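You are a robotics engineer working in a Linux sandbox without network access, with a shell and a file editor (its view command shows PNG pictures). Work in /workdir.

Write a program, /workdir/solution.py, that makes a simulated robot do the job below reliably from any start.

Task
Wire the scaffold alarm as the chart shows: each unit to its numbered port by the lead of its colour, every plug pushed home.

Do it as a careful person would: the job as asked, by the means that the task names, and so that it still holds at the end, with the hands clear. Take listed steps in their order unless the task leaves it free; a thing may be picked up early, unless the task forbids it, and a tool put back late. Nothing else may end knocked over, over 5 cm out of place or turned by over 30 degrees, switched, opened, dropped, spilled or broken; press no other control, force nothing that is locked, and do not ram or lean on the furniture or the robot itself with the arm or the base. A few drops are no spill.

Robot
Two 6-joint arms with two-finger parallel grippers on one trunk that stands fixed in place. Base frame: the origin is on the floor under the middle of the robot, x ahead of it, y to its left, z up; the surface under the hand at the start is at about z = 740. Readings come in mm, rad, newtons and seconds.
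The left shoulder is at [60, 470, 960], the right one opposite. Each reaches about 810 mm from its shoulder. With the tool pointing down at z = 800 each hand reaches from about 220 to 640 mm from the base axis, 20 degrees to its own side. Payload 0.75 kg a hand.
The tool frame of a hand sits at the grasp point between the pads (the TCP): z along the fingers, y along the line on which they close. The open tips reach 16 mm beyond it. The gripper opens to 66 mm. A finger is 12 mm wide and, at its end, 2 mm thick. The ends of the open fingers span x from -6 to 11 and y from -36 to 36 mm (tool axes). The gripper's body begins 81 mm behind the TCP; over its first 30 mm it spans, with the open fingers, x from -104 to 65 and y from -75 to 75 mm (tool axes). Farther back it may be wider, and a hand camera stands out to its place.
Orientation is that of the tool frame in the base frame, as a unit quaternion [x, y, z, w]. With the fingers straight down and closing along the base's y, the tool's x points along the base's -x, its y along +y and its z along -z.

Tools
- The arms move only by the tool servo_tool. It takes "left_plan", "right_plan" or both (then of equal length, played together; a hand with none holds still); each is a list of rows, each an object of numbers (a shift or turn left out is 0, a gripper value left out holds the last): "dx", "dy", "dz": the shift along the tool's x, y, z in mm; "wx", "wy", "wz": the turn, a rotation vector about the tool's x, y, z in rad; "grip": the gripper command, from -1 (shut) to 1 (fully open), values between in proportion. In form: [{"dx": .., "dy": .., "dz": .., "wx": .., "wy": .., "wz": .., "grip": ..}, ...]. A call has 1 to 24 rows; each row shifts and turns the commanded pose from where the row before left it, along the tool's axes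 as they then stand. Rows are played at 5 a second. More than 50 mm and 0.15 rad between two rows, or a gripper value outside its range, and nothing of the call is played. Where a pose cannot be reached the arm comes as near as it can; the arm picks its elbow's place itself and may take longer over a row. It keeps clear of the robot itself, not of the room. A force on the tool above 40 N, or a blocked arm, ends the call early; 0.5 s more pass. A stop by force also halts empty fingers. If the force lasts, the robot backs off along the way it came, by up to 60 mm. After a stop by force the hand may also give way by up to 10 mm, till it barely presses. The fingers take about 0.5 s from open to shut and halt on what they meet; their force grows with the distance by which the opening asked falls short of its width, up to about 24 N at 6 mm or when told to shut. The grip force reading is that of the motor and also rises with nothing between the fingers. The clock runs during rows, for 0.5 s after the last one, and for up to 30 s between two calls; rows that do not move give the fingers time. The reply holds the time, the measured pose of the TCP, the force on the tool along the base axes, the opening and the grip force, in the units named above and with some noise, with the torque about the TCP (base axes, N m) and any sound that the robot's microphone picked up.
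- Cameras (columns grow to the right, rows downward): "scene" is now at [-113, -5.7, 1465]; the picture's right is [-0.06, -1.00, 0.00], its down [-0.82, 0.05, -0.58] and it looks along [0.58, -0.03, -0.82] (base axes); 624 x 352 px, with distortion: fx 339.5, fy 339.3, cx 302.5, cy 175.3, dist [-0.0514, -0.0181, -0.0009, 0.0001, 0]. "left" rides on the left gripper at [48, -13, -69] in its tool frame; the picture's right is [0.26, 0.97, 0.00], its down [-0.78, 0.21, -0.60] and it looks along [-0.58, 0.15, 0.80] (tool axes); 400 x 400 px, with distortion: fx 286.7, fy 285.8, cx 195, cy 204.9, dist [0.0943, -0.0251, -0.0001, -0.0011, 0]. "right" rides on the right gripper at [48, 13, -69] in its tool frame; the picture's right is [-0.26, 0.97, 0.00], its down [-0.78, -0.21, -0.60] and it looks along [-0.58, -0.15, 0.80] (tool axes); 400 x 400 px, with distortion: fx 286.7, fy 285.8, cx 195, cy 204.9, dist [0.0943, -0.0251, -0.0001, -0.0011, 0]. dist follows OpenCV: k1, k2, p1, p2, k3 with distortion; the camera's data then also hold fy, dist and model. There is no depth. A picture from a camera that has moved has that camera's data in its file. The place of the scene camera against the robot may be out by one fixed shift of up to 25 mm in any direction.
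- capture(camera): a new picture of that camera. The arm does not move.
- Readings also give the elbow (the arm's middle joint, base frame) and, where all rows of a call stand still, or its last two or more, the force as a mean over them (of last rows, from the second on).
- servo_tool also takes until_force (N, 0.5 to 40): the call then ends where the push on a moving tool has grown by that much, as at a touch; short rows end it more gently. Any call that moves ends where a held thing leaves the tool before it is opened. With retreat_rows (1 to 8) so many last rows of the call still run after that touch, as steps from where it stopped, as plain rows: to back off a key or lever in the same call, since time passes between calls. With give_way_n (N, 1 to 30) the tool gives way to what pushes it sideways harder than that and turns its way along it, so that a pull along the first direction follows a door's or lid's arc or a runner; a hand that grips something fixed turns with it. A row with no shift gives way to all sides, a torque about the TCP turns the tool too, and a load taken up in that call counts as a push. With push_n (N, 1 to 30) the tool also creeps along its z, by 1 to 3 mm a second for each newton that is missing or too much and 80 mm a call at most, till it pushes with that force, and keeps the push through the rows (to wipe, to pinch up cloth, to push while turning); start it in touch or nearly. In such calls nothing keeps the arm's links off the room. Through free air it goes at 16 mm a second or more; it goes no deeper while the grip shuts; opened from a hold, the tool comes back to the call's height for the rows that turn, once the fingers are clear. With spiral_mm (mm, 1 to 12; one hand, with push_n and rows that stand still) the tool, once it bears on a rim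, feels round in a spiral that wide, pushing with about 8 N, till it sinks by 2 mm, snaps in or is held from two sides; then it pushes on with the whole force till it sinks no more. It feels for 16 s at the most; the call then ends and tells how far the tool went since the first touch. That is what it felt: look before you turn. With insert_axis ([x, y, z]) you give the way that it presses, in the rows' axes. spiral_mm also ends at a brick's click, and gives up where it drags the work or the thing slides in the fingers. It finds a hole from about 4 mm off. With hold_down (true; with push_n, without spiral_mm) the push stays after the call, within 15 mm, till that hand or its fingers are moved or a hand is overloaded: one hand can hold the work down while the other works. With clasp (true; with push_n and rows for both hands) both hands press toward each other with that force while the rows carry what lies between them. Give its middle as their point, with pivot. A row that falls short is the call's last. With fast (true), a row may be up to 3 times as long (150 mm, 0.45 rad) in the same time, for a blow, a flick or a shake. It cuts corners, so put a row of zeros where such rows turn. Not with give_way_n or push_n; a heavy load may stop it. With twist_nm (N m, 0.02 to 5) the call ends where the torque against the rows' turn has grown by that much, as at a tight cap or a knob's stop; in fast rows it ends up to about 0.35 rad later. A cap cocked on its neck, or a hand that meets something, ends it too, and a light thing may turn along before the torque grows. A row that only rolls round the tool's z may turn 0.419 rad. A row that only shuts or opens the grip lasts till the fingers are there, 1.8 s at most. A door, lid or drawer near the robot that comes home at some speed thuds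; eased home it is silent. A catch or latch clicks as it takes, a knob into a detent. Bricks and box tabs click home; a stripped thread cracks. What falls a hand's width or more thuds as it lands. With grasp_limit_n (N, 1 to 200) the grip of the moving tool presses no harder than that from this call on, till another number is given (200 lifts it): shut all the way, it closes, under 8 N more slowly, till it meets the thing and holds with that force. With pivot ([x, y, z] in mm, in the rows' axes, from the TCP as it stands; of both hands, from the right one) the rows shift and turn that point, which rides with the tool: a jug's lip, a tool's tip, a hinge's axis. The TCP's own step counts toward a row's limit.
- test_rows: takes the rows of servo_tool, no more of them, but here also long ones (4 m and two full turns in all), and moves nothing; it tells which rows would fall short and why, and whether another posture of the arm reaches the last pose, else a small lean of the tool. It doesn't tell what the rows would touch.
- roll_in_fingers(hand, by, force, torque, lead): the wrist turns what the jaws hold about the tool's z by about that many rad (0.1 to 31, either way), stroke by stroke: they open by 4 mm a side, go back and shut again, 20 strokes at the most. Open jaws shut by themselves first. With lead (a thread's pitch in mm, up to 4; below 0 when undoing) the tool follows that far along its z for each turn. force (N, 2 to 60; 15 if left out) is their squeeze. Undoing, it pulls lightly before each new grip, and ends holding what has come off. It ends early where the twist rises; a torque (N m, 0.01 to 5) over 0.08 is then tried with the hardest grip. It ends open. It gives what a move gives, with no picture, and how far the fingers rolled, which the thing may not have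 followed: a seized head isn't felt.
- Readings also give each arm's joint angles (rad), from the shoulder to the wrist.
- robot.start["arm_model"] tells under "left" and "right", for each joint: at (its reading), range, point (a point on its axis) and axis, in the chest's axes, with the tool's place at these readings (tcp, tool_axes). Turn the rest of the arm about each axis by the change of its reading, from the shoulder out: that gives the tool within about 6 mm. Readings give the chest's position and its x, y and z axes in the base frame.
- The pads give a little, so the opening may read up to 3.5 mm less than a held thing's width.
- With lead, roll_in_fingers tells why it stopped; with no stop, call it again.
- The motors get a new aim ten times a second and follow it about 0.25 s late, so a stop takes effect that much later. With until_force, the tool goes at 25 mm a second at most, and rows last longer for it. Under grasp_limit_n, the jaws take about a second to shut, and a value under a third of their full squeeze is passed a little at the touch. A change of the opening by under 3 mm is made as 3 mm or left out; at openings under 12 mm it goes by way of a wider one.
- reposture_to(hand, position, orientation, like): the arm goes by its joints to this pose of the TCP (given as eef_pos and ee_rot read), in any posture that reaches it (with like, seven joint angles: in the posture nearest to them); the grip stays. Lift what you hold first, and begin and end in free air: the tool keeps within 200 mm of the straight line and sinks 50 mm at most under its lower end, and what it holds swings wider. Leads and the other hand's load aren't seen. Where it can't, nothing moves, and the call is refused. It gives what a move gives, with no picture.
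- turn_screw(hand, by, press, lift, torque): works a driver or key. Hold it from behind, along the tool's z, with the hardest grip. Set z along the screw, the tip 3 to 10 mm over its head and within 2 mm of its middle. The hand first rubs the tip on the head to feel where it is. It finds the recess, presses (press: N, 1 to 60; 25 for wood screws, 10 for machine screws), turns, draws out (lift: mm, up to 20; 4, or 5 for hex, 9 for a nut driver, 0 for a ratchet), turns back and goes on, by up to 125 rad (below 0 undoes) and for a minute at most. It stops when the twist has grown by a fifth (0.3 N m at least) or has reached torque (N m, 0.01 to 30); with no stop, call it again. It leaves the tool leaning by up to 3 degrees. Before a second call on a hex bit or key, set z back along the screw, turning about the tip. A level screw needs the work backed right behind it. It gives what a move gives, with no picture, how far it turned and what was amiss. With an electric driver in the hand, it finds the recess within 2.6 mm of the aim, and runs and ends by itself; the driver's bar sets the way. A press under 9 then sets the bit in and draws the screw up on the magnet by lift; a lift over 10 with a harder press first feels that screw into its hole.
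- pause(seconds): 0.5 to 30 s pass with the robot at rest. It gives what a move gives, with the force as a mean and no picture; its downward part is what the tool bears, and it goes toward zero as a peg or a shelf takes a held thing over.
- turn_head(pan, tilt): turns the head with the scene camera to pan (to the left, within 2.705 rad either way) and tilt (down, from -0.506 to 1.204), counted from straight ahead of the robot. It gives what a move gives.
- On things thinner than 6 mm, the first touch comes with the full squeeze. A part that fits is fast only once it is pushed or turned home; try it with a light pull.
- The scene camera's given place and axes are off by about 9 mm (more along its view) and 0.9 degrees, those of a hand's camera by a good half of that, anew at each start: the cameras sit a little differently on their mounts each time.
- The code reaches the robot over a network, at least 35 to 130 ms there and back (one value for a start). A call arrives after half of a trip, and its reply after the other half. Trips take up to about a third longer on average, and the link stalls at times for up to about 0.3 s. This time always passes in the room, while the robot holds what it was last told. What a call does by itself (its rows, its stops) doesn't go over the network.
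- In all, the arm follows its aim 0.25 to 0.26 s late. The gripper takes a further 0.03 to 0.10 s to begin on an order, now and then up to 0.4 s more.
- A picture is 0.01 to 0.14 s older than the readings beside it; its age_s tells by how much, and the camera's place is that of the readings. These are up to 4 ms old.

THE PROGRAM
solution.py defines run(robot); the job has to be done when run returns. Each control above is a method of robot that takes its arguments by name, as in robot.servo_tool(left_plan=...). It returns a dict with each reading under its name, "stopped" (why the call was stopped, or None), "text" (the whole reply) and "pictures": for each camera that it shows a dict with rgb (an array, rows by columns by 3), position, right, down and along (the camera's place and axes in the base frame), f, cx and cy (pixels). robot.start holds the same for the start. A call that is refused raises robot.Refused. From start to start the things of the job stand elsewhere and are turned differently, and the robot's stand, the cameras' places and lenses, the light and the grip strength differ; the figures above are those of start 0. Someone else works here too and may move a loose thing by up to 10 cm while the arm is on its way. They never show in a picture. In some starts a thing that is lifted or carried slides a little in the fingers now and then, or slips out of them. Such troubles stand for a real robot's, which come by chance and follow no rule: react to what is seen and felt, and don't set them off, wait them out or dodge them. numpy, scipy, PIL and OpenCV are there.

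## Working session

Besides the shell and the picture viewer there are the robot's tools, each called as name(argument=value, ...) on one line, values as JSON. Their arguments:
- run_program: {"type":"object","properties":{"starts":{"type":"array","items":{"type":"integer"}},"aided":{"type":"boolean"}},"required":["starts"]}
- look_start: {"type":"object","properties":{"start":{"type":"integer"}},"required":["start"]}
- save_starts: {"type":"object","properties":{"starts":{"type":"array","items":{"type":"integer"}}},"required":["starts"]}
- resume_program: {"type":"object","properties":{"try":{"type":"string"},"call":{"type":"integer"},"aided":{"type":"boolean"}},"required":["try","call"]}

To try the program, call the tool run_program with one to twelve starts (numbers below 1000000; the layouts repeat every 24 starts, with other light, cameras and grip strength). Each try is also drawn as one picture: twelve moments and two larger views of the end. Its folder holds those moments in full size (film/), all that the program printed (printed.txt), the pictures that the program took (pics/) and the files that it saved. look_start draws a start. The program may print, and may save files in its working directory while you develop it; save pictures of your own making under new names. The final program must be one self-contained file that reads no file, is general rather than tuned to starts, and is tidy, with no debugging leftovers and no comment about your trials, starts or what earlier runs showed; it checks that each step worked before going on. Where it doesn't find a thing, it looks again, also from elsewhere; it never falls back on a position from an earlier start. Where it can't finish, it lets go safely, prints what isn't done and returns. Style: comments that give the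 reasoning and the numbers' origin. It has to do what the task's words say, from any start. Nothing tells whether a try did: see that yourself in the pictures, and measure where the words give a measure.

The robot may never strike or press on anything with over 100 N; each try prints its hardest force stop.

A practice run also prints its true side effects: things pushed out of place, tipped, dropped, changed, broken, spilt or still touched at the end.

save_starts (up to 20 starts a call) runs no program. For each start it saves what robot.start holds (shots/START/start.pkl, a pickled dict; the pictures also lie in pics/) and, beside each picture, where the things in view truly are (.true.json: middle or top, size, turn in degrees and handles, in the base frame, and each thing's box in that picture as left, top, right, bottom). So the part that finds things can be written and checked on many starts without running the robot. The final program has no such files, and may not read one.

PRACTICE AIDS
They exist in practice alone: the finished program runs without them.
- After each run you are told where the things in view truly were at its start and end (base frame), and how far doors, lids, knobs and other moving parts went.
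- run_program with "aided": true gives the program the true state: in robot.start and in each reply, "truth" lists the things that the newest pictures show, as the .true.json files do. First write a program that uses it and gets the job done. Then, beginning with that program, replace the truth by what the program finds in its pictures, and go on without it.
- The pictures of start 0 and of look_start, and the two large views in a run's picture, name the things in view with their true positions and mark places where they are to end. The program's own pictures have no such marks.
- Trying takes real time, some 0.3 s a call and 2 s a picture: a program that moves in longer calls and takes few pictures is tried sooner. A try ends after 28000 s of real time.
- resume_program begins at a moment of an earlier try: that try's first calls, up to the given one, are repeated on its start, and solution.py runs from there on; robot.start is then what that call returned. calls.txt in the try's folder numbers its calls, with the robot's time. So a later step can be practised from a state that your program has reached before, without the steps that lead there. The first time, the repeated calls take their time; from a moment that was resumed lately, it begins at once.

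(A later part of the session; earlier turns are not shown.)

```bash
cd /workdir && cat src/c_row.py src/d_plugs.py
```

```text
# ---------------------------------------------------------------------------------------------
# The row of units, and calibration on its sockets

def row_paint(pitch):
    """Points spread over the row's front and the table before it, with the colour of each."""
    patches = [(0, y - UNIT_HALF, y + UNIT_HALF, BOARD_TOP, UNIT_BOX_TOP, UNIT_PAINT[name])
               for name, y in UNIT_Y.items()]
    patches += [(0, -HUB_HALF, HUB_HALF, BOARD_TOP, HUB_TOP, (210, 205, 195)),
                (-4, -BOARD_HALF, BOARD_HALF, 0, BOARD_TOP, (150, 115, 70)),
                (15, UNIT_Y["BEACON"] - 16, UNIT_Y["BEACON"] + 16, 74, 106, (230, 120, 15))]
    points, colours = [], []
    for x, y0, y1, z0, z1, colour in patches:
        spread = [np.linspace(a, b, 2 * max(1, round((b - a) / pitch)) + 1)[1::2] for a, b in ((y0, y1), (z0, z1))]
        points.append(grid([x], *spread))
        colours.append(np.tile(colour, (len(points[-1]), 1)))
    points.append(grid([-14, -28], np.arange(-BOARD_HALF, BOARD_HALF, 2 * pitch), [0]))
    colours.append(np.full((len(points[-1]), 3), 150))
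    return np.vstack(points), np.vstack(colours)


def paint_match(view, pitch, blur):
    """A function that rates placings of row_paint's points by correlating their colours with the
    picture's.  Logarithms with each channel's mean taken off ignore exposure and colour cast."""
    points, colours = row_paint(pitch)
    wanted = np.log(colours + 20.0).astype(np.float32)
    image = np.log(cv2.GaussianBlur(view.rgb, (0, 0), blur) + 20)

    def match(placed):
        pixels = view.pixels(placed)
        weight = sample(view.clear, pixels)[..., None]
        count = weight.sum(1, keepdims=True) + 1e-3
        seen = sample(image, pixels)
        seen = (seen - (seen * weight).sum(1, keepdims=True) / count) * weight
        model = (wanted - (wanted * weight).sum(1, keepdims=True) / count) * weight
        agreement = (seen * model).sum((1, 2)) / np.sqrt((seen ** 2).sum((1, 2)) * (model ** 2).sum((1, 2)) + 1e-3)
        # A handful of points can match anything.
        return agreement * (count / (count + 0.05 * len(points))).ravel()

    return points, match


def find_row(view, table_z):
    """The row's x, y and yaw in the base frame from a head-camera picture, and how well it fits."""
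    def rate(points, match):
        def score(tries):
            origins = np.column_stack([tries[:, :2], np.full(len(tries), table_z)])
            return match(points @ frame(tries[:, 2]).transpose(0, 2, 1) + origins[:, None])
        return score

    # Anywhere within the arms' reach, and facing the robot.
    tries = grid(np.arange(340, 780, 16), np.arange(-272, 273, 16), np.arange(-0.36, 0.37, 0.06))
    coarse = rate(*paint_match(view, 22, 2.5))
    values = np.concatenate([coarse(part) for part in np.array_split(tries, 12)])
    return climb(rate(*paint_match(view, 9, 1.0)), tries[values.argmax()], [10, 10, 0.03])


def align_row(view):
    """Shift and turn a hand's view till the row's paint matches it; gives how well it then does.
    The spreads allow for the errors of the head camera (35 mm) and of the wrist (6 degrees)."""
    def moves(tries):
        return Rotation.from_rotvec(tries[:, 3:]).as_matrix(), view.place + tries[:, :3]

    best = np.zeros(6)
    doubt = np.array([25, 25, 15, 0.06, 0.06, 0.06])
    for pitch, blur, spread, count in ((13, 6.0, doubt, 1500), (6, 2.0, doubt / 5, 300)):
        points, match = paint_match(view, pitch, blur)

        def score(tries):
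            turns, places = moves(tries)
            return match((points - places[:, None]) @ turns + view.place) - 0.004 * ((tries / doubt) ** 2).sum(1)

        best, quality = climb(score, best, spread, 8, count)
    turns, places = moves(best[None])
    view.place, view.axes = places[0], turns[0] @ view.axes
    return quality


def socket_response(view, socket, reach, step=0.4):
    """How much each point of the face within reach of a socket looks like one: a hole 6.5 mm
    wide that is darker than every quarter of the ring round it."""
    half, rim = int(reach / step), int(5.6 / step)
    offsets = np.arange(-half - rim, half + rim + 1) * step
    pixels = view.pixels((socket + grid([0], offsets, offsets)).reshape(len(offsets), -1, 3))
    grey = sample(view.rgb.mean(2), pixels)
    a, b = np.meshgrid(*[np.arange(-rim, rim + 1) * step] * 2)
    radius = np.hypot(a, b)
    ring = (radius > 3.7) & (radius < 5.5)

    def mean(image, kernel):
        return cv2.filter2D(image, -1, np.float32(kernel / kernel.sum()))[rim:-rim, rim:-rim]

    hole = mean(grey, radius < 2.8)
    quarters = np.array([mean(grey, ring & (np.abs(across) <= along))
                         for along, across in ((a, b), (-a, b), (b, a), (-b, a))])
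    around = (quarters.min(0) + quarters.mean(0)) / 2
    response = (around - hole) / (around + hole + 20)
    return np.where((quarters.min(0) > hole) & (mean(sample(view.clear, pixels), radius < 5.5) > 0.97), response, 0)


def find_sockets(view, names, reach, step=0.4):
    """The pixels of those named sockets that show.  One shift, of up to reach, is sought for all
    of them together, so that a digit or a letter can't pass for a hole."""
    responses = {}
    for name in names:
        way = SOCKETS[name] - view.place
        distance = np.linalg.norm(way)
        pixel = view.pixels(SOCKETS[name])
        # Farther off or more aslant, a hole is under 3 pixels wide.
        if way[0] / distance ** 2 > 1 / 550 and way[0] > 0.4 * distance and np.all((pixel > 0) & (pixel < view.size)):
            responses[name] = socket_response(view, SOCKETS[name], reach, step)
    if not responses:
        return {}
    slack = np.ones((2 * int(2.5 / step) + 1,) * 2, np.uint8)
    total = sum(cv2.dilate(r, slack) + 0.3 * r for r in responses.values())
    near = np.zeros(total.shape, np.uint8)
    near[np.unravel_index(total.argmax(), total.shape)] = 1
    near = cv2.dilate(near, slack, iterations=2)
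    found = {}
    for name, response in responses.items():
        i, j = np.unravel_index((response * near).argmax(), response.shape)
        patch = response[max(i - 1, 0):i + 2, max(j - 1, 0):j + 2]
        if patch.shape == (3, 3) and patch.min() > 0 and patch.max() == patch[1, 1] > 0.17:
            # The top of a parabola through the peak and its neighbours.
            fine = [(line[2] - line[0]) / (2 * (2 * line[1] - line[0] - line[2]) + 1e-9) for line in (patch[:, 1], patch[1])]
            shift = (np.array([i, j]) + fine - len(response) // 2) * step
            found[name] = view.pixels(SOCKETS[name] + np.r_[0, shift])
    return found


class Calibration:
    """The row's place in the base frame and, for each arm, the constant errors of its six joint
    readings and of its camera's mount: fitted together to all sightings of sockets so far."""

    # The task's figures: the wrist is out by degrees, the big joints by millimetres at the hand,
    # a hand camera by 5 mm and half a degree.
    ARM_DOUBT = [0.015] * 3 + [0.05] * 3 + [5.0] * 3 + [0.006] * 3
    DOUBT = np.array([30.0, 30.0, 2.0, 0.03] + ARM_DOUBT + ARM_DOUBT)

    def __init__(self, table_z):
        self.prior = np.zeros(len(self.DOUBT))
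        self.prior[2] = table_z
        self.values = self.prior.copy()
        self.sightings = []

    def set_row(self, x, y, yaw):
        self.prior[[0, 1, 3]] = self.values[[0, 1, 3]] = x, y, yaw

    def site(self):
        return self.values[:3], turn(Z * self.values[3])

    def of(self, arm):
        """The joint errors and the camera's shift and turn of one arm."""
        own = self.values[4 + 12 * arm.index:][:12]
        return own[:6], own[6:9], own[9:]

    def add(self, arm, joints, view, sockets):
        if sockets:
            local = view.rays(list(sockets.values())) @ view.axes
            self.sightings.append((arm, joints, np.array([SOCKETS[name] for name in sockets]), local[:, :2]))
            for _ in range(6):
                if self.improve() < 0.01:
                    break

    def improve(self):
        """One Gauss-Newton step; a sighting is good to about 0.4 pixels, 0.0014 rad."""
        normal = np.diag(self.DOUBT ** -2.0)
        slope = normal @ (self.values - self.prior)
        origin, site = self.site()
        misses = []
        for arm, joints, points, seen in self.sightings:
            place, axes, jacobian = arm.chain.forward(joints + self.of(arm)[0])
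            eye, view = arm.camera_on(place, axes)
            levers = points @ site.T
            world = levers + origin
            local = (world - eye) @ view
            # How each point moves against the camera, in base axes, with each unknown.
            motion = np.zeros((len(points), len(self.values), 3))
            first = 4 + 12 * arm.index
            motion[:, :3] = np.eye(3)
            motion[:, 3] = np.cross(Z, levers)
            motion[:, first:first + 6] = -jacobian[:3].T - np.cross(jacobian[3:].T, (world - place)[:, None])
            motion[:, first + 6:first + 9] = -axes.T
            motion[:, first + 9:first + 12] = -np.cross(axes.T, (world - eye)[:, None])
            motion = motion @ view
            flat = local[:, :2] / local[:, 2:]
            rates = (motion[..., :2] - motion[..., 2:] * flat[:, None]) / local[:, 2, None, None] / 0.0014
            miss = (flat - seen) / 0.0014
            # Outliers count less, judged against their own picture: a new one may be far off as a whole.
            size = np.linalg.norm(miss, axis=1)
            weight = 1 / np.maximum(1, size / 1.5) / np.maximum(1, size / (3 * np.median(size) + 3))
            normal += np.einsum("n,nai,nbi->ab", weight, rates, rates)
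            slope += np.einsum("n,nai,ni->a", weight, rates, miss)
            misses.append(size)
        step = np.linalg.solve(normal, slope)
        self.values -= step
        self.miss = 0.4 * np.median(np.concatenate(misses))
        return np.abs(step / self.DOUBT).max()



# ---------------------------------------------------------------------------------------------
# Plugs in the hand cameras' pictures

# Hue, its tolerance (degrees) and saturation of the coloured plastics, with the table taken as grey.
HUES = {"red": (1, 11, 1.0), "orange": (21, 11, 0.95), "yellow": (50, 16, 0.85),
        "green": (136, 32, 0.55), "blue": (221, 24, 0.75), "purple": (274, 24, 0.45)}

# The body's twelve edges: the axis each runs along, and the signs of the two faces that meet in it.
EDGE_SIGNS = np.array([np.roll([0, a, b], k) for k in range(3) for a in (-1, 1) for b in (-1, 1)], float)
EDGE_WAYS = 1 - np.abs(EDGE_SIGNS)
EDGE_ROUNDING = 1.5
BOOT_PROBES, PIN_PROBES = np.linspace(-21.5, -15, 4), np.linspace(15, 20, 3)
# A plug in clear view scores 0.75 or more; bends of cord and shadows reach 0.6.
LEAST_LIKENESS = 0.62


def paint_maps(view):
    """For each lead's colour, how much each pixel looks like it, from 0 to 1."""
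    pixels = view.pixels(grid(np.arange(-250, -10, 5), np.arange(-540, 541, 5), [0]))
    table = sample(view.rgb, pixels)[sample(view.clear, pixels) > 0.99]
    grey = np.median(table if len(table) > 30 else view.rgb[view.clear > 0.99], axis=0)
    red, green, blue = np.moveaxis(cv2.GaussianBlur(view.rgb, (0, 0), 0.6) / grey, -1, 0)
    a, b, light = red - (green + blue) / 2, (green - blue) * 0.866, (red + green + blue) / 3
    hue, saturation = np.arctan2(b, a), np.hypot(a, b) / (light + 0.1)
    maps = {name: np.minimum(saturation / full, 1) * np.exp(-(wrap(hue - np.radians(own)) / np.radians(width)) ** 4)
            for name, (own, width, full) in HUES.items()}
    # White plastic is 1.0 to 1.6 times as bright as the table, black 0.15 to 0.45 times, and the
    # shade round any plug 0.55 to 0.8 times.
    maps["white"] = np.clip((light - 0.8) / 0.55, 0, 1) * np.clip(2 - saturation / 0.17, 0, 1)
    maps["black"] = np.clip((0.68 - np.maximum(np.maximum(red, green), blue)) / 0.27, 0, 1) * np.clip(2 - saturation / 0.3, 0, 1)
    maps["light"] = maps["white"] - maps["black"]
    return {name: np.float32(image) for name, image in maps.items()}


def unit(vectors):
    return vectors / (np.linalg.norm(vectors, axis=-1, keepdims=True) + 1e-9)


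class Silhouettes:
    """How n plugs with these places and axes would show in a view.  Points are in a plug's axes."""

    def __init__(self, view, places, axes):
        self.view, self.places, self.axes = view, places, axes
        self.eye = (view.place - places)[:, None] @ axes
        pixel = np.linalg.norm(self.eye, axis=-1).mean() / view.focal[0]
        # An outline is probed from both sides, near for sharpness and farther off for reach.
        self.offsets = np.array([-1, 1])[:, None] * max(0.4, 1.2 * pixel) * np.array([1, min(2.5, 1 + 1.25 / pixel)])

    def look(self, image, points):
        """The image's values at n sets of points, and how far each is in clear view."""
        points = np.broadcast_to(points, (len(self.places),) + points.shape[1:])
        placed = points.reshape(len(points), -1, 3) @ self.axes.transpose(0, 2, 1) + self.places[:, None]
        pixels = self.view.pixels(placed).reshape(points.shape[:-1] + (2,))
        return sample(image, pixels), sample(self.view.clear, pixels)

    def step(self, image, points, outward):
        """The image's value just inside the outline less that just outside, and how clear the view is."""
        values, seen = self.look(image, points[..., None, None, :] + outward[..., None, None, :] * self.offsets[..., None])
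        return values[:, :, :, 0] - values[:, :, :, 1], seen.min(3)

    def body(self):
        """Five points on each edge of the body, their outward ways, and each edge's share of the outline."""
        core = BODY_HALF - EDGE_ROUNDING
        middles = EDGE_SIGNS * core
        sight = unit(self.eye - middles)
        across = np.cross(EDGE_WAYS, sight)
        outward = unit(across) * np.sign((across * EDGE_SIGNS).sum(-1, keepdims=True))
        along = (EDGE_WAYS * core)[:, None] * np.linspace(-0.9, 0.9, 5)[:, None]
        # An edge is on the outline when just one of its faces is turned to the camera.
        shares = ((sight * EDGE_SIGNS > 0).sum(-1) == 1) * (EDGE_WAYS @ core) * np.linalg.norm(across, axis=-1)
        return (middles + outward * EDGE_ROUNDING)[:, :, None] + along, outward[:, :, None], shares

    def boot(self):
        """Points on both flanks of the boot, and their outward ways."""
        radii = np.interp(BOOT_PROBES, [BOOT_END, -BODY_HALF[0]], BOOT_RADII[::-1])
        outward = unit(np.cross(X, self.eye))[:, :, None] * np.array([-1, 1])[:, None, None]
        return np.outer(BOOT_PROBES, X) + outward * radii[:, None], outward

    def collar(self):
        """Points on the arc in which the boot meets the body, and their outward ways."""
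        angles = np.arctan2(self.eye[..., 2], self.eye[..., 1])[..., None] + np.linspace(-1, 1, 5)
        outward = np.stack([0 * angles, np.cos(angles), np.sin(angles)], -1)
        return outward * BOOT_RADII[0] - X * BODY_HALF[0], outward

    def shown(self, along):
        """How far points on the axis are clear of the body, which hides its farther end."""
        slope = np.abs(self.eye[:, :, 1:]).max(-1) / np.maximum((along - self.eye[:, :, 0]) * np.sign(along), 1e-3)
        return np.clip((slope * (np.abs(along) - BODY_HALF[0]) - 4.5) / 2, 0.02, 1)


def plug_likeness(view, colour, places, axes):
    """How well plugs of that colour at n places and axes explain the picture: about 1 at best.
    The colour should fill the body and end at its outline, and the boot should be dark."""
    plugs = Silhouettes(view, places, axes)

    def mean(values, seen, weights):
        """A weighted mean in which what is hidden counts as half right."""
        weights = np.broadcast_to(weights, values.shape).reshape(len(places), -1)
        return ((values * seen + 0.35 * (1 - seen)).reshape(weights.shape) * weights).sum(1) / (weights.sum(1) + 1e-6)

    def brightness(along):
        values, seen = plugs.look(view.paint["light"], np.outer(along, X)[None])
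        return (values * seen * plugs.shown(along)).sum(1) / (plugs.shown(along).sum(1) + 0.5)

    points, outward, shares = plugs.body()
    outline = mean(*plugs.step(view.paint[colour], points, outward), shares[..., None, None])
    filling = mean(*plugs.look(view.paint[colour], grid([-5, 0, 5, 9], [-3, 3], [-1, 4])[None]), 1.0)
    # The dark boot and the bright pin tell the ends apart.
    boot = mean(*plugs.step(view.paint["black"], *plugs.boot()), plugs.shown(BOOT_PROBES)[:, None, :, None])
    ends = brightness(PIN_PROBES) - brightness(BOOT_PROBES)
    return 0.65 * outline + 0.15 * filling + 0.15 * boot + 0.12 * ends


class Plug:
    """A plug as last seen: the middle of its body, its axes (x towards the pin) and the likeness."""

    def __init__(self, colour, place, axes, likeness):
        self.colour, self.place, self.axes, self.likeness = colour, place, axes, likeness
        self.yaw = np.arctan2(axes[1, 0], axes[0, 0])


def lying(values):
    """Places and axes of plugs from x, y, yaw, pitch, roll and their clearance over the table."""
    axes = frame(values[:, 2]) @ Rotation.from_euler("YX", values[:, 3:5] * [-1, 1]).as_matrix()
    height = np.abs(axes[:, 2]) @ (BODY_HALF - EDGE_ROUNDING) + EDGE_ROUNDING + np.abs(values[:, 5])
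    return np.column_stack([values[:, :2], height]), axes


def fit_lying(view, colour, spot):
    """The plug that best explains the picture near spot.  Most lie flat; a cord under one lifts
    or tips it, which is only believed where it fits clearly better."""
    def score(values):
        return plug_likeness(view, colour, *lying(values)) - np.abs(values[:, 3:]) @ [0.08, 0.04, 0.006]

    near = np.arange(-6, 7, 4)
    tries = grid(spot[0] + near, spot[1] + near, np.arange(0, 6.28, 0.35), [0], [0], [0])
    values = score(tries)
    if values.max() < 0.3:
        return None
    # The body looks the same from both ends, so both ways round are tried.
    other_way = np.cos(tries[:, 2] - tries[values.argmax(), 2]) < 0
    best, _ = max((climb(score, tries[start], [2.5, 2.5, 0.15, 0.05, 0.1, 0.5], 6, 120)
                   for start in (values.argmax(), (values * other_way).argmax())), key=lambda fit: fit[1])
    places, axes = lying(best[None])
    return Plug(colour, places[0], axes[0], plug_likeness(view, colour, places, axes)[0])


def sight_range(view):
    """How far off plugs are told well: seen from 33 degrees above, and 9 pixels wide."""
    return min(1.85 * view.place[2], 410.0)


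def find_lying(view, colour):
    """The plugs of that colour that lie on the table within sight."""
    pitch, farthest = 1.5, sight_range(view)
    xs, ys = np.arange(-300, 80, pitch), view.place[1] + np.arange(-0.85 * farthest, 0.85 * farthest, pitch)
    points = grid(xs, ys, [7]).reshape(len(xs), -1, 3)
    pixels = view.pixels(points)
    flat = sample(view.paint[colour], pixels)

    def opened(width):
        return cv2.morphologyEx(flat, cv2.MORPH_OPEN, cv2.getStructuringElement(cv2.MORPH_ELLIPSE, (int(width / pitch) | 1,) * 2))

    # What is wider than a cord and narrower than two bodies, and isn't on the row's board.
    blobs = cv2.GaussianBlur((opened(8) - opened(30)) * sample(view.clear, pixels), (0, 0), 4 / pitch)
    blobs[(np.linalg.norm(points - view.place, axis=-1) > farthest)
          | ((points[..., 0] > -8) & (np.abs(points[..., 1]) < BOARD_HALF))] = 0
    found = []
    for _ in range(5):
        peak = np.unravel_index(blobs.argmax(), blobs.shape)
        if blobs[peak] < 0.25:
            break
        plug = fit_lying(view, colour, points[peak])
        blobs[np.linalg.norm(points - points[peak], axis=-1) < 14] = 0
        if plug and plug.likeness > LEAST_LIKENESS:
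            found.append(plug)
    # Two plugs of one lead never overlap; a poorer fit beside a better one is the same plug.
    return [plug for plug in found if not any(other.likeness > plug.likeness and np.linalg.norm(plug.place - other.place) < 27
                                              for other in found)]


def fit_held(view, plug, doubt):
    """Where a plug between the fingers is, given a guess and how far that may be out along the
    plug's own axes and in pitch.  In the fingers' shade colours mislead, so any sharp change along
    the outline counts."""
    image = np.log(cv2.GaussianBlur(view.rgb, (0, 0), 0.7) + 25)
    image = 2 * image - 1.2 * image.mean(2, keepdims=True)

    def placed(values):
        return plug.place + values[:, :3] @ plug.axes.T, plug.axes @ frame(0.0, values[:, 3])

    def sharpness(values):
        plugs = Silhouettes(view, *placed(values))

        def edges(points, outward):
            return np.tanh(np.linalg.norm(plugs.step(image, points, outward)[0].mean(2), axis=-1) / 0.7) @ [0.65, 0.35]

        points, outward, shares = plugs.body()
        shares = np.minimum(shares, 5.0)
        body = (edges(points, outward) * shares).sum(1) / shares.sum(1)
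        return 0.65 * body + 0.15 * edges(*plugs.boot()).mean(1) + 0.2 * edges(*plugs.collar())[:, 0]

    def score(values):
        return sharpness(values) - 0.03 * np.linalg.norm(values / doubt, axis=1)

    best, _ = max((climb(score, np.zeros(4), np.multiply(doubt, spread), 7, count) for spread, count in ((0.3, 150), (1.0, 600))),
                  key=lambda fit: fit[1])
    places, axes = placed(best[None])
    return Plug(plug.colour, places[0], axes[0], sharpness(best[None])[0])
```

```bash
cd /workdir && cat src/e_bench.py src/f_plan.py src/g_job.py
```

```text
# ---------------------------------------------------------------------------------------------
# What is on the table, and the room that it leaves for a hand

def finger_points(opening):
    """Points on the outer edges of both fingers, in tool axes from the grip point."""
    back, across, side = grid([0, 6, 12, 19, 27, 37, 50, 68, 86], [0, 0.5, 1], [-1, 1]).T
    x = (-2 - 0.39 * back) * (1 - across) + (8 + 0.3 * back) * across
    return np.column_stack([x, side * (opening / 2 + np.minimum(1.5 + 0.38 * back, 27)), 16.5 - back]) - GRIP_POINT


# The rest of the hand: the fingers' rail, the camera, the motor and the wrist.
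PALM_POINTS = np.vstack([grid([-37, -6, 25], np.linspace(-75, 75, 9), [-72, -104]), grid([42, 65], [-25, 25], [-68, -92]),
                         grid([-104, -80, -55], [-30, 0, 30], [-90, -135]), grid([-40, 40], [-40, 40], [-135, -190])]) - GRIP_POINT

# Boxes, each by its lowest and highest corner.
ROW_BOXES = [[(-4, -BOARD_HALF, -50), (80, BOARD_HALF, BOARD_TOP)], [(0, -HUB_HALF, 0), (80, HUB_HALF, HUB_TOP)]]
ROW_BOXES += [[(0, y - UNIT_HALF, 0), (60, y + UNIT_HALF, UNIT_BOX_TOP)] for y in UNIT_Y.values()]
ROW_BOXES += [[(x, UNIT_Y[name] - half, UNIT_BOX_TOP), (60, UNIT_Y[name] + half, top)] for name, (x, half, top) in UNIT_TOP.items()]

# The robot keeps a hand off the plate that carries its arms: as test_rows tells, off all that is
# behind this x of the base frame and under this height over the table.
PLATE_X, PLATE_TOP = 180.0, 110.0


def seated_box(socket):
    return [SOCKETS[socket] + [BOOT_END - BODY_HALF[0], -7.5, -7.5], SOCKETS[socket] + [0, 7.5, 7.5]]


def corners(box):
    return np.where(grid([0, 1], [0, 1], [0, 1]) > 0, box[1], box[0])


class Bench:
    """Which sockets are filled and where the loose plugs were last seen."""

    def __init__(self, calibration):
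        self.calibration = calibration
        self.seated = set()
        self.loose = {colour: [] for colour in CHART}

    def open_sockets(self, colour):
        return [socket for socket in CHART[colour] if socket not in self.seated]

    def clearance(self, poses, opening, leave_out=None):
        """For each of n poses, the hand's least distance from the row, the seated plugs and the
        robot's plate, and that of its palm from the table."""
        axes = hand_axes(poses[:, 3], poses[:, 4], poses[:, 5])
        points = np.float32(np.vstack([PALM_POINTS, finger_points(opening)]) @ axes.transpose(0, 2, 1) + poses[:, None, :3])
        origin, site = self.calibration.site()
        least = np.minimum(points[:, :len(PALM_POINTS), 2].min(1) - 8,
                           np.maximum(points @ site[0] + origin[0] - PLATE_X, points[..., 2] - PLATE_TOP).min(1))
        lowest, highest = points.min(1), points.max(1)
        for low, high in np.float32(ROW_BOXES + [seated_box(socket) for socket in self.seated - {leave_out}]):
            near = np.all((highest > low - 15) & (lowest < high + 15), axis=1)
            beyond = np.maximum(low - points[near], points[near] - high)
            distance = np.linalg.norm(np.maximum(beyond, 0), axis=-1) + np.minimum(beyond.max(-1), 0)
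            least[near] = np.minimum(least[near], distance.min(1))
        return np.minimum(least, 15.0)

    def crowding(self, poses, opening):
        """A cost for passing close: infinite under 3 mm, which is twice what a hand is placed to."""
        room = self.clearance(poses, opening)
        return np.where(room < 3, np.inf, (np.maximum(9 - room, 0) / 8) ** 2)

    def take_in(self, view):
        """Update the loose plugs from a view: forget those that it should show, add those it does."""
        for socket in self.seated:
            view.hide(corners(seated_box(socket)))
        body = corners([-BODY_HALF, BODY_HALF])
        for colour, known in self.loose.items():
            wanted = len(self.open_sockets(colour))
            if not wanted:
                continue
            found = find_lying(view, colour)
            for plug in known:
                same = [other for other in found if np.linalg.norm(other.place - plug.place) < 27]
                in_sight = np.linalg.norm(plug.place - view.place) < 0.85 * sight_range(view)
                if in_sight and view.shows(plug.place + body @ plug.axes.T) > 0.9:
                    continue
                # A glimpse from afar or past a finger doesn't replace a better sight.
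                if all(other.likeness < plug.likeness - 0.1 for other in same):
                    found = [other for other in found if other not in same] + [plug]
            self.loose[colour] = sorted(found, key=lambda plug: -plug.likeness)[:wanted]


# ---------------------------------------------------------------------------------------------
# Choosing poses

# The fingers' opening on the way, when coming down over a plug (4 mm to spare on each side) and
# when letting go.
WAY_OPENING, GRASP_OPENING, RELEASE_OPENING = 36.0, 21.0, 22.0
# A plug stays level, so the hand has one tilt from the table to the socket.  Under 12 degrees the
# fingers lean against the row, over 40 the camera meets the table.
TILTS = np.radians([12, 16, 20, 24, 28, 32, 36, 40])


def grasp_poses(places, yaws, tilts, rolls, gap=0.0):
    """Poses with the fingers astride plugs that lie at places, and their tips gap over the table."""
    angles = np.column_stack(np.broadcast_arrays(yaws, tilts, rolls))
    tips = finger_points(GRASP_OPENING)[:6] @ hand_axes(*angles.T).transpose(0, 2, 1)
    up = frame(angles[:, 0], 0.0, angles[:, 2])[:, :, 2]
    rise = (gap - tips[..., 2].min(1) - np.asarray(places)[..., 2]) / up[:, 2]
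    return np.column_stack([places + up * rise[:, None], angles])


def hover_poses(grasps):
    """Above and behind grasps, where the camera sees the plug well under the fingertips."""
    heading = frame(grasps[:, 3])[:, :, 0]
    return grasps + np.column_stack([52 * Z - 18 * heading, np.zeros((len(grasps), 3))])


def grasp_options(arm, bench, place, yaw, tilts):
    """The poses for taking a plug with each of these tilts and with several rolls, and their costs.
    A rolled hand gets past the row or the robot's plate but holds the plug less deeply."""
    tilt, roll = grid(tilts, np.radians([0, -8, 8, -16, 16, -24, 24, -32, 32, -40, 40])).T
    poses = grasp_poses(place, yaw, tilt, roll)
    costs = arm.effort(poses) + 0.3 * arm.effort(hover_poses(poses)) + (roll / 0.3) ** 2 + ((tilt - 0.38) / 0.6) ** 2
    able = np.isfinite(costs)
    costs[able] += bench.crowding(poses[able], GRASP_OPENING)
    return poses, costs


def insert_options(arm, bench, socket, tilts):
    """For each tilt, the best roll about the plug's axis for pushing it into socket, and its cost."""
    tilt, roll = grid(tilts, np.radians(np.arange(-48, 49, 6))).T
    home = np.column_stack([np.tile(SOCKETS[socket] - X * BODY_HALF[0], (len(tilt), 1)), 0 * tilt, tilt, roll])
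    # Under a push, the commanded pose lies some 25 mm beyond the true one.
    costs = np.max([arm.effort(shifted(home, X * along)) for along in (-35, 0, 12)], axis=0) + (roll / 0.9) ** 2
    able = np.isfinite(costs)
    costs[able] += bench.crowding(home[able], RELEASE_OPENING)
    costs = costs.reshape(len(tilts), -1)
    return roll[costs.argmin(1)], costs.min(1)


def way_to(arm, bench, goal, height, opening, leave_out=None):
    """Poses that lead to goal at this height or over it, clear of things and within the arm's
    reach; None if there are none.  Ways that go higher, that turn farther from the row or that
    tilt the hand less meanwhile are tried in that order of extra effort."""
    start, goal = arm.pose(), arm.unwound(goal)
    ends = np.array([start, goal])
    room = min(7.0, bench.clearance(ends, opening, leave_out).min() - 1)
    ways = grid([0, 15, 35, 70, 120], [0, 55, 80, 110], [0, 0.2, 0.4])
    for rise, back, upright in ways[np.argsort(ways @ [1.0, 0.4, 120.0])]:
        raised = np.maximum(ends, [-np.inf, -np.inf, height + rise, -np.inf, -np.inf, -np.inf])
        drawn = raised - [0, 0, 0, 0, upright, 0]
        if back:
            drawn[:, 0] = np.minimum(drawn[:, 0], -back)
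        poses, last = [], start
        for pose in (raised[0], drawn[0], drawn[1], raised[1]):
            if min(np.abs((pose - other) * [1, 1, 1, 100, 100, 100]).max() for other in (last, goal)) > 3:
                poses.append(pose)
                last = pose
        route = arm.route(poses + [goal], 20.0)
        if arm.strain(route).max() < 1.2 and bench.clearance(route, opening, leave_out).min() > room:
            return poses + [goal]
    return None


# ---------------------------------------------------------------------------------------------
# The job

TABLE_Z = 740.0

# Poses for the left hand (the right one's are mirrored).  The first looks at the units from a safe
# height; the others see sockets from many sides, which is what tells the wrist's errors apart.
CALIBRATION_POSES = [(-170, 290, 190, 0, 0.2, 0), (-120, 350, 120, -0.6, 0.35, 0), (-95, 285, 75, 0, 0.35, 0),
                     (-120, 190, 130, 0.65, 0.35, 0), (-95, 100, 70, 0, 0.45, 0), (-100, 10, 80, 0, 0.45, -0.2),
                     (-120, 170, 115, -0.8, 0.35, 0)]
# Looking along the row from 170 mm up, a picture shows the table's whole depth and 200 mm of its length.
SWEEP_POSES = [(-140, y, 170, -np.pi / 2, 0, 0) for y in (130, 280, 430, 590)]


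class Job:
    def __init__(self, robot):
        self.robot = robot
        self.calibration = Calibration(TABLE_Z)
        self.bench = Bench(self.calibration)
        self.arms = [Arm(robot, index, self.calibration) for index in (0, 1)]
        self.busy = None
        self.held = None
        self.failures = {socket: 0 for socket in SOCKETS}

    # -- getting about

    def park(self, arm):
        """Put a hand up in front of its shoulder, out of the head camera's view of the row."""
        origin, site = self.calibration.site()
        pose = np.r_[(np.array([300, 400 * arm.side, TABLE_Z + 260]) - origin) @ site, 0, 0, 0]
        arm.move(*(self.busy and way_to(arm, self.bench, pose, 130, arm.opening) or [pose]), step=45)
        self.busy = None

    def travel(self, arm, goal, height, opening=None, step=40.0):
        """Only one arm is over the table at a time."""
        if self.busy not in (None, arm):
            self.park(self.busy)
        self.busy = arm
        way = way_to(arm, self.bench, goal, height, max(arm.opening, opening or 0))
        if way is None:
            raise Failed(f"no clear way for the {arm.name} hand")
        arm.move(*way, step=step, opening=opening)

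    def visit(self, arm, pose):
        """Take the open hand to about this pose, given for the left one; False if it can't go there."""
        pose = arm.easiest(np.multiply(pose, [1, arm.side, 1, arm.side, 1, arm.side]),
                           np.arange(0, 150, 20), np.arange(-0.3, 0.31, 0.1), np.arange(0, 0.5, 0.1))
        if pose is not None:
            self.travel(arm, pose, 70, 66.0)
        return pose is not None

    # -- looking

    def locate_row(self):
        for arm in self.arms:
            self.park(arm)
        for pan, tilt in ((0.0, 0.85), (0.3, 0.75), (-0.3, 0.75), (0.0, 1.0)):
            self.robot.turn_head(pan=pan, tilt=tilt)
            row, quality = find_row(View(self.robot.capture(camera="scene")["pictures"]["scene"]), TABLE_Z)
            print('row', row, quality)  #dbg
            if quality > 0.5:
                return self.calibration.set_row(*row)
        raise Failed("the row of units was not found")

    def calibrate(self, arm):
        counted = 0
        for pose in CALIBRATION_POSES:
            if self.visit(arm, pose):
                view = arm.look()
                if counted < 2 and align_row(view) < 0.45:
                    continue
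                sockets = find_sockets(view, SOCKETS, 12)
                self.calibration.add(arm, arm.joints, view, sockets)
                counted += len(sockets)
        print('calibrated', arm.name, counted, round(self.calibration.miss, 2), self.calibration.values[:4], np.concatenate(self.calibration.of(arm)) * ([1e3] * 6 + [1] * 3 + [1e3] * 3))  #dbg
        if counted < 10 or self.calibration.miss > 0.8:
            raise Failed(f"the {arm.name} arm could not be calibrated")

    def observe(self, arm):
        view = arm.look()
        view.paint = paint_maps(view)
        self.bench.take_in(view)
        return view

    def sweep(self, arm):
        for pose in SWEEP_POSES:
            if self.visit(arm, pose):
                self.observe(arm)
        print('swept', {c: [(p.place[:2].round().tolist(), round(np.degrees(p.yaw)), round(float(p.likeness), 2)) for p in ps] for c, ps in self.bench.loose.items() if self.bench.open_sockets(c)})  #dbg

    # -- planning

    def direct_options(self, place, yaw, socket):
        """Ways to take a plug to socket in one grasp, the easiest first: cost, arm, grasp and roll."""
        options = []
        for arm in self.arms:
            poses, costs = grasp_options(arm, self.bench, place, yaw, TILTS)
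            rolls, insert_costs = (np.repeat(values, len(poses) // len(TILTS)) for values in insert_options(arm, self.bench, socket, TILTS))
            options += [option for option in zip(costs + insert_costs, [arm] * len(poses), poses, rolls) if np.isfinite(option[0])]
        return sorted(options, key=lambda option: option[0])

    # -- handling

    def hover(self, arm, plug, grasp):
        """Look at a plug from just above a grasp, and give it as it lies now."""
        self.travel(arm, hover_poses(grasp[None])[0], 65, WAY_OPENING)
        self.observe(arm)
        for seen in self.bench.loose[plug.colour]:
            if seen is not plug and np.linalg.norm(seen.place - plug.place) < 60:
                return seen
        self.bench.loose[plug.colour] = [other for other in self.bench.loose[plug.colour] if other is not plug]
        raise Failed(f"the {plug.colour} plug is no longer where it was")

    def pick(self, arm, plug, grasp):
        down = grasp_poses(plug.place, plug.yaw, *grasp[4:])[0]
        arm.move(shifted(down, 30 * Z), opening=GRASP_OPENING, step=20)
        arm.move(shifted(down, 16 * Z), step=8)
        free = arm.force()[2]
        for gap in (8, 3.5, 0.5, -1.5):
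            arm.move(shifted(down, gap * Z), step=8, free=gap > 5)
            off = arm.pose()[:3] - down[:3]
            print('   down', gap, (off @ frame(plug.yaw)).round(1), round(arm.force()[2] - free))  #dbg
            if off[2] > gap + 1 and arm.force()[2] > free + 6:
                arm.relax()
                break
        if off[2] > 8:
            raise Failed(f"the fingers didn't get down beside the {plug.colour} plug")
        self.bench.loose[plug.colour].remove(plug)
        arm.grip(0.0)
        place, axes = arm.tool()
        self.held = Plug(plug.colour, (plug.place - place) @ axes * [1, 0, 1], turn(Y * -arm.pose()[4]).T @ FINGERS_DOWN, 0)
        print('   width', arm.opening, 'held', self.held.place, self.held.axes[:, 0], 'F', arm.force().round())  #dbg
        arm.look()  #dbg
        if not 10 < arm.opening < 17.5:
            raise Failed(f"the fingers didn't close on the {plug.colour} plug")

    def pin_pose(self, socket, roll, depth, aside=(0, 0)):
        """The pose that puts the held plug square to socket, its pin that deep in it."""
        along = self.held.axes[:, 0]
        axes = hand_axes(0.0, np.arctan2(along[2], -along[0]), roll)
        axes = turn(np.cross(axes @ along, X)) @ axes
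        pin = self.held.place + along * PIN_TIP
        return np.r_[SOCKETS[socket] + np.r_[depth, aside] - axes @ (pin - GRIP_POINT), hand_angles(axes)]

    def pin_place(self, arm, socket):
        place, axes = arm.tool()
        return place + axes @ (self.held.place + self.held.axes[:, 0] * PIN_TIP) - SOCKETS[socket]

    def push(self, arm, socket, roll, aside):
        """Push the pin in along its axis.  Each joint is aimed past its place by what the wanted
        force bends it, for a soft arm merely sent ahead would push aslant.  True once it is home."""
        for depth in (-12, -6, -2):
            arm.move(self.pin_pose(socket, roll, depth, aside), step=8)
            print('   near', depth, self.pin_place(arm, socket).round(1))  #dbg
        lag = arm.joints_for(self.pin_pose(socket, roll, -2, aside)[None])[0] - arm.aim
        free = arm.force()  #dbg
        site = self.calibration.site()[1]
        home = False
        for depth, force, least in ((2, 0, -9), (4, 3, -9), (5, 7, 1.5), (6, 11, 2), (7, 15, 2.5), (8, 19, 2.5), (9, 23, 2.5), (9, 27, 2.5), (9, 31, 2.5)):
            joints = arm.joints_for(self.pin_pose(socket, roll, depth, aside)[None])[0]
            _, axes, jacobian = arm.chain.forward(joints + self.calibration.of(arm)[0])
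            push = site[:, 0] * force
            torques = np.r_[push, np.cross(axes @ self.held.place, push)] @ jacobian / 1000
            arm.play([joints - lag + torques * Arm.SOFTNESS / 1000])
            print('   push', depth, force, self.pin_place(arm, socket).round(1), (arm.force() - free).round(), 'SNAP' * ("snap" in arm.reply["text"]))  #dbg
            if home:
                return True
            home = "snap" in arm.reply["text"]
            if not home and self.pin_place(arm, socket)[0] < least:
                return False
        return home

    def insert(self, arm, socket, roll):
        self.travel(arm, self.pin_pose(socket, roll, -24), 55, step=30)
        print('   carried', arm.opening, self.pin_place(arm, socket).round(1))  #dbg
        arm.look()  #dbg
        for aside in ((0, 0), (0, 2.4), (0, -2.4), (2.4, 0), (-2.4, 0)):
            if self.push(arm, socket, roll, aside):
                break
            arm.look()  #dbg
            arm.move(self.pin_pose(socket, roll, -20), step=10, free=False)
            arm.look()  #dbg
        else:
            raise Failed(f"the {self.held.colour} plug didn't go into {socket}")
        arm.relax()
        arm.look()  #dbg
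        arm.grip(RELEASE_OPENING)
        self.held = None
        self.bench.seated.add(socket)
        pose = arm.pose()
        up = frame(0.0, 0.0, pose[5])[:, 2]
        arm.move(shifted(pose, 20 * up - 8 * X), shifted(pose, 20 * up - 40 * X + 20 * Z), step=15)
        arm.look()  #dbg

    def let_go(self):
        """After a failure: lay down what is held, open, and lift the hand off the table."""
        arm = self.busy
        if arm is None:
            return
        pose = arm.pose()
        if self.held and pose[2] > 16:
            pose[0] = min(pose[0], -70)
            arm.move(pose, np.r_[pose[:2], 11, pose[3:5], 0], step=15, free=False)
        self.held = None
        arm.grip(RELEASE_OPENING)
        arm.move(shifted(arm.pose(), 45 * Z), step=20)

    def next_task(self):
        """The plug to do next and its socket.  A lead's second end follows its first; else leads
        nearer the row go first, so that none is carried over another."""
        tasks = []
        for colour, (unit_socket, port) in CHART.items():
            side = np.sign(UNIT_Y[unit_socket])
            sockets = self.bench.open_sockets(colour)
            plugs = sorted(self.bench.loose[colour], key=lambda plug: -side * plug.place[1])
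            if sockets and len(plugs) == len(sockets) and self.failures[sockets[-1]] < 3:
                # The side that is farther from the hub goes first, while the ports leave it room to roll.
                later = side * self.calibration.values[1] > 0
                cost = 1000 * later + 500 * len(sockets) - np.mean([plug.place[0] for plug in plugs])
                tasks.append((cost, plugs[-1], sockets[-1]))
        return min(tasks, key=lambda task: task[0])[1:] if tasks else None

    def connect(self, plug, socket):
        for _ in range(3):
            options = self.direct_options(plug.place, plug.yaw, socket)
            if not options:
                raise Failed(f"the {plug.colour} plug is out of reach")
            cost, arm, grasp, roll = options[0]
            print('PLUG', plug.colour, socket, plug.place.round(), round(np.degrees(plug.yaw)), round(float(plug.likeness), 2), arm.name, 'cost', round(cost, 2), 'tilt, roll', np.degrees(grasp[4:]).round(), round(np.degrees(roll)))  #dbg
            seen = self.hover(arm, plug, grasp)
            still = np.linalg.norm(seen.place - plug.place) < 7 and abs(wrap(seen.yaw - plug.yaw)) < 0.2
            plug = seen
            if still:
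                break
        print('   seen', plug.place.round(1), round(np.degrees(plug.yaw)), round(float(plug.likeness), 2), plug.axes[2].round(2))  #dbg
        self.pick(arm, plug, grasp)
        self.insert(arm, socket, roll)

    def wire(self):
        self.locate_row()
        order = self.arms if self.calibration.values[1] > 0 else self.arms[::-1]
        for arm in order:
            self.calibrate(arm)
            self.sweep(arm)
        sweeps = 0
        while len(self.bench.seated) < len(SOCKETS) and sweeps < 6:
            task = self.next_task()
            if task is None:
                sweeps += 1
                self.sweep(self.arms[sweeps % 2])
                continue
            try:
                self.connect(*task)
            except Failed as failure:
                print(failure)
                self.failures[task[1]] += 1
                self.let_go()
                if len(self.bench.loose[task[0].colour]) < len(self.bench.open_sockets(task[0].colour)):
                    self.sweep(self.busy)
        self.park(self.busy)
        print('missing', set(SOCKETS) - self.bench.seated)  #dbg


def run(robot):
    Job(robot).wire()
```

```bash
cd /workdir && cat dev/wrap.py dev/lib.py dev/t5.py dev/t7.py; ls runs dev
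```

```text
# ---- development logging
import pickle, time, copy
np.set_printoptions(precision=2, suppress=True, linewidth=170)
_VIEWS, _CALLS = [], []
_run, _look = run, Arm.look
def _logged_look(self, *a, **k):
    v = _look(self, *a, **k)
    _VIEWS.append(dict(call=len(_CALLS), arm=self.name, place=v.place.copy(), axes=v.axes.copy(), tool=self.tool(), opening=self.opening,
                       joints=self.joints.copy(), cal=self.calibration.values.copy(), pose=self.pose()))
    return v
Arm.look = _logged_look
class _Proxy:
    def __init__(s, r): s._r = r; s.start = r.start; s.Refused = r.Refused
    def __getattr__(s, n):
        f = getattr(s._r, n)
        def g(**k):
            r = f(**k); _CALLS.append((n, k, r)); return r
        return g
_print = print
def print(*a, **k): _print(f'[{len(_CALLS)}]', *a, **k)
def run(robot):
    t = time.process_time()
    try: _run(_Proxy(robot))
    finally:
        print('cpu', round(time.process_time() - t), 'pics', len(_VIEWS))
        if not globals().get('OFFLINE'):
            import io
            for n, k, r in _CALLS:
                for p in (r.get('pictures') or {}).values():
                    p['rgb'] = cv2.imencode('.png', np.asarray(p['rgb'], np.uint8))[1]
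            pickle.dump(dict(start=robot.start, calls=_CALLS, views=_VIEWS), open('log.pkl', 'wb'))
import glob,pickle,numpy as np,time,sys,os
np.set_printoptions(precision=2,suppress=True,linewidth=170)
exec(''.join(open(f).read() for f in sorted(glob.glob('/workdir/src/*.py'))))
def load(run):
    d=glob.glob(f'/workdir/runs/{run}*')[0] if not os.path.isdir(run) else run
    L=pickle.load(open(d+'/log.pkl','rb'))
    for n,k,r in L['calls']:
        for p in (r.get('pictures') or {}).values(): p['rgb']=cv2.imdecode(p['rgb'],1)
    return L
def views(L):
    out=[]
    for m in L['views']:
        v=View(L['calls'][m['call']-1][2]['pictures'][m['arm']],m['place'],m['axes']);v.mask_fingers(*m['tool'],m['opening']);v.meta=m;out.append(v)
    return out
def mont(ims,cols,out='/workdir/m1.png',scale=1,labels=None,flip=True):
    R=[]
    for i,im in enumerate(ims):
        im=np.clip(im,0,255).astype(np.uint8)
        if im.ndim==2: im=np.dstack([im]*3)
        im=im[...,::-1].copy()
        if flip: im=im[::-1,::-1].copy()
        if scale!=1: im=cv2.resize(im,None,fx=scale,fy=scale,interpolation=cv2.INTER_CUBIC if scale>1 else cv2.INTER_AREA)
        if labels is not None: cv2.putText(im,str(labels[i]),(2,12),0,0.45,(0,255,255),1)
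        R.append(im)
    H=max(i.shape[0] for i in R);W=max(i.shape[1] for i in R)
    M=np.zeros(((len(R)+cols-1)//cols*H,cols*W,3),np.uint8)
    for k,i in enumerate(R): M[k//cols*H:k//cols*H+i.shape[0],k%cols*W:k%cols*W+i.shape[1]]=i
    cv2.imwrite(out,M)
def draw(im,view,place,axes,col=(255,0,255),s=1):
    C=grid([-1,1],[-1,1],[-1,1])*BODY_HALF
    P=(view.pixels(np.vstack([C,[[13,0,0],[22,0,0],[-13,0,0],[-23,0,0]]])@axes.T+place)+0.5)*s-0.5
    for i,j in [(i,j) for i in range(8) for j in range(i) if bin(i^j).count('1')==1]+[(8,9)]:
        cv2.line(im,tuple((P[i]*16).astype(int).tolist()),tuple((P[j]*16).astype(int).tolist()),col,1,cv2.LINE_AA,4)
exec(open('dev/lib.py').read())
for r in sys.argv[1:]:
    L=load('010_start'+r);V=views(L)
    class Rb: start=L['start']
    job=Job(Rb);job.calibration.values=L['views'][-1]['cal'];t=time.time()
    for i in list(range(7,11))+list(range(22,26)):
        v=V[i];v.paint=paint_maps(v);job.bench.take_in(v)
    print('start',r,job.calibration.values[:4],time.time()-t)
    while (task:=job.next_task()):
        p,s=task;t=time.time();o=job.direct_options(p.place,p.yaw,s)
        print(p.colour,s,p.place.round(),round(np.degrees(p.yaw)),round(float(p.likeness),2),*([o[0][1].name,round(o[0][0],2),np.degrees(o[0][2][4:]).round(),round(np.degrees(o[0][3]))] if o else ['NONE']),round(time.time()-t,2))
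        if o:
            _,a,g,roll=o[0];a.joints=a.joints_for(g[None])[0]
            pl,ax=a.tool();job.held=Plug(p.colour,(p.place-pl)@ax*[1,0,1],turn(Y*-a.pose()[4]).T@FINGERS_DOWN,0)
            w=way_to(a,job.bench,job.pin_pose(s,roll,-24),55,13)
            if w is None or len(w)>3: print('    way',None if w is None else np.array(w).round(1).tolist())
            assert abs((ax@job.held.axes)[:,0]@frame(p.yaw)[:,0]-1)<1e-3,(ax@job.held.axes)
        job.bench.seated.add(s);job.bench.loose[p.colour].remove(p)
    print('left',set(SOCKETS)-job.bench.seated)
exec(open('dev/lib.py').read())
L=load(sys.argv[1]);arm=sys.argv[2]
for i in eval(sys.argv[3]):
    n,k,r=L['calls'][i-1]
    if n in('capture','test_rows'): print(i,n);continue
    print(i,n,round(r['t'],1),np.array(r[arm+'_eef_pos']),'F',np.array(r[arm+'_contact_force']),round(np.linalg.norm(r[arm+'_contact_force'])),'T',np.array(r[arm+'_ft_torque']),r[arm+'_gripper_width'],r[arm+'_finger_force'],np.array(r[arm+'_joint angles']),(r['stopped'] or '')[:30],'snap'*('snap' in r['text']))
dev:
a1.py
a2.py
a3.py
a4.py
a5.py
a6.py
a7.py
a8.py
a9.py
arm0.py
base.py
e1.py
e2.py
e3.py
e4.py
e5.py
e6.py
e7.py
e8.py
lib.py
mont.py
rows.npy
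sfm.py
t1.py
t10.py
t11.py
t12.py
t13.py
t14.py
t15.py
t16.py
t17.py
t18.py
t2.py
t3.py
t4.py
t5.py
t6.py
t7.py
t8.py
t9.py
wrap.py

runs:
003_start9
004_start9
005_start9
006_start9
007_start9
008_start9
009_start25
009_start33
009_start42
009_start47
010_start16
010_start28
010_start30
010_start39
010_start42
010_start47
011_start39
012_start39
```

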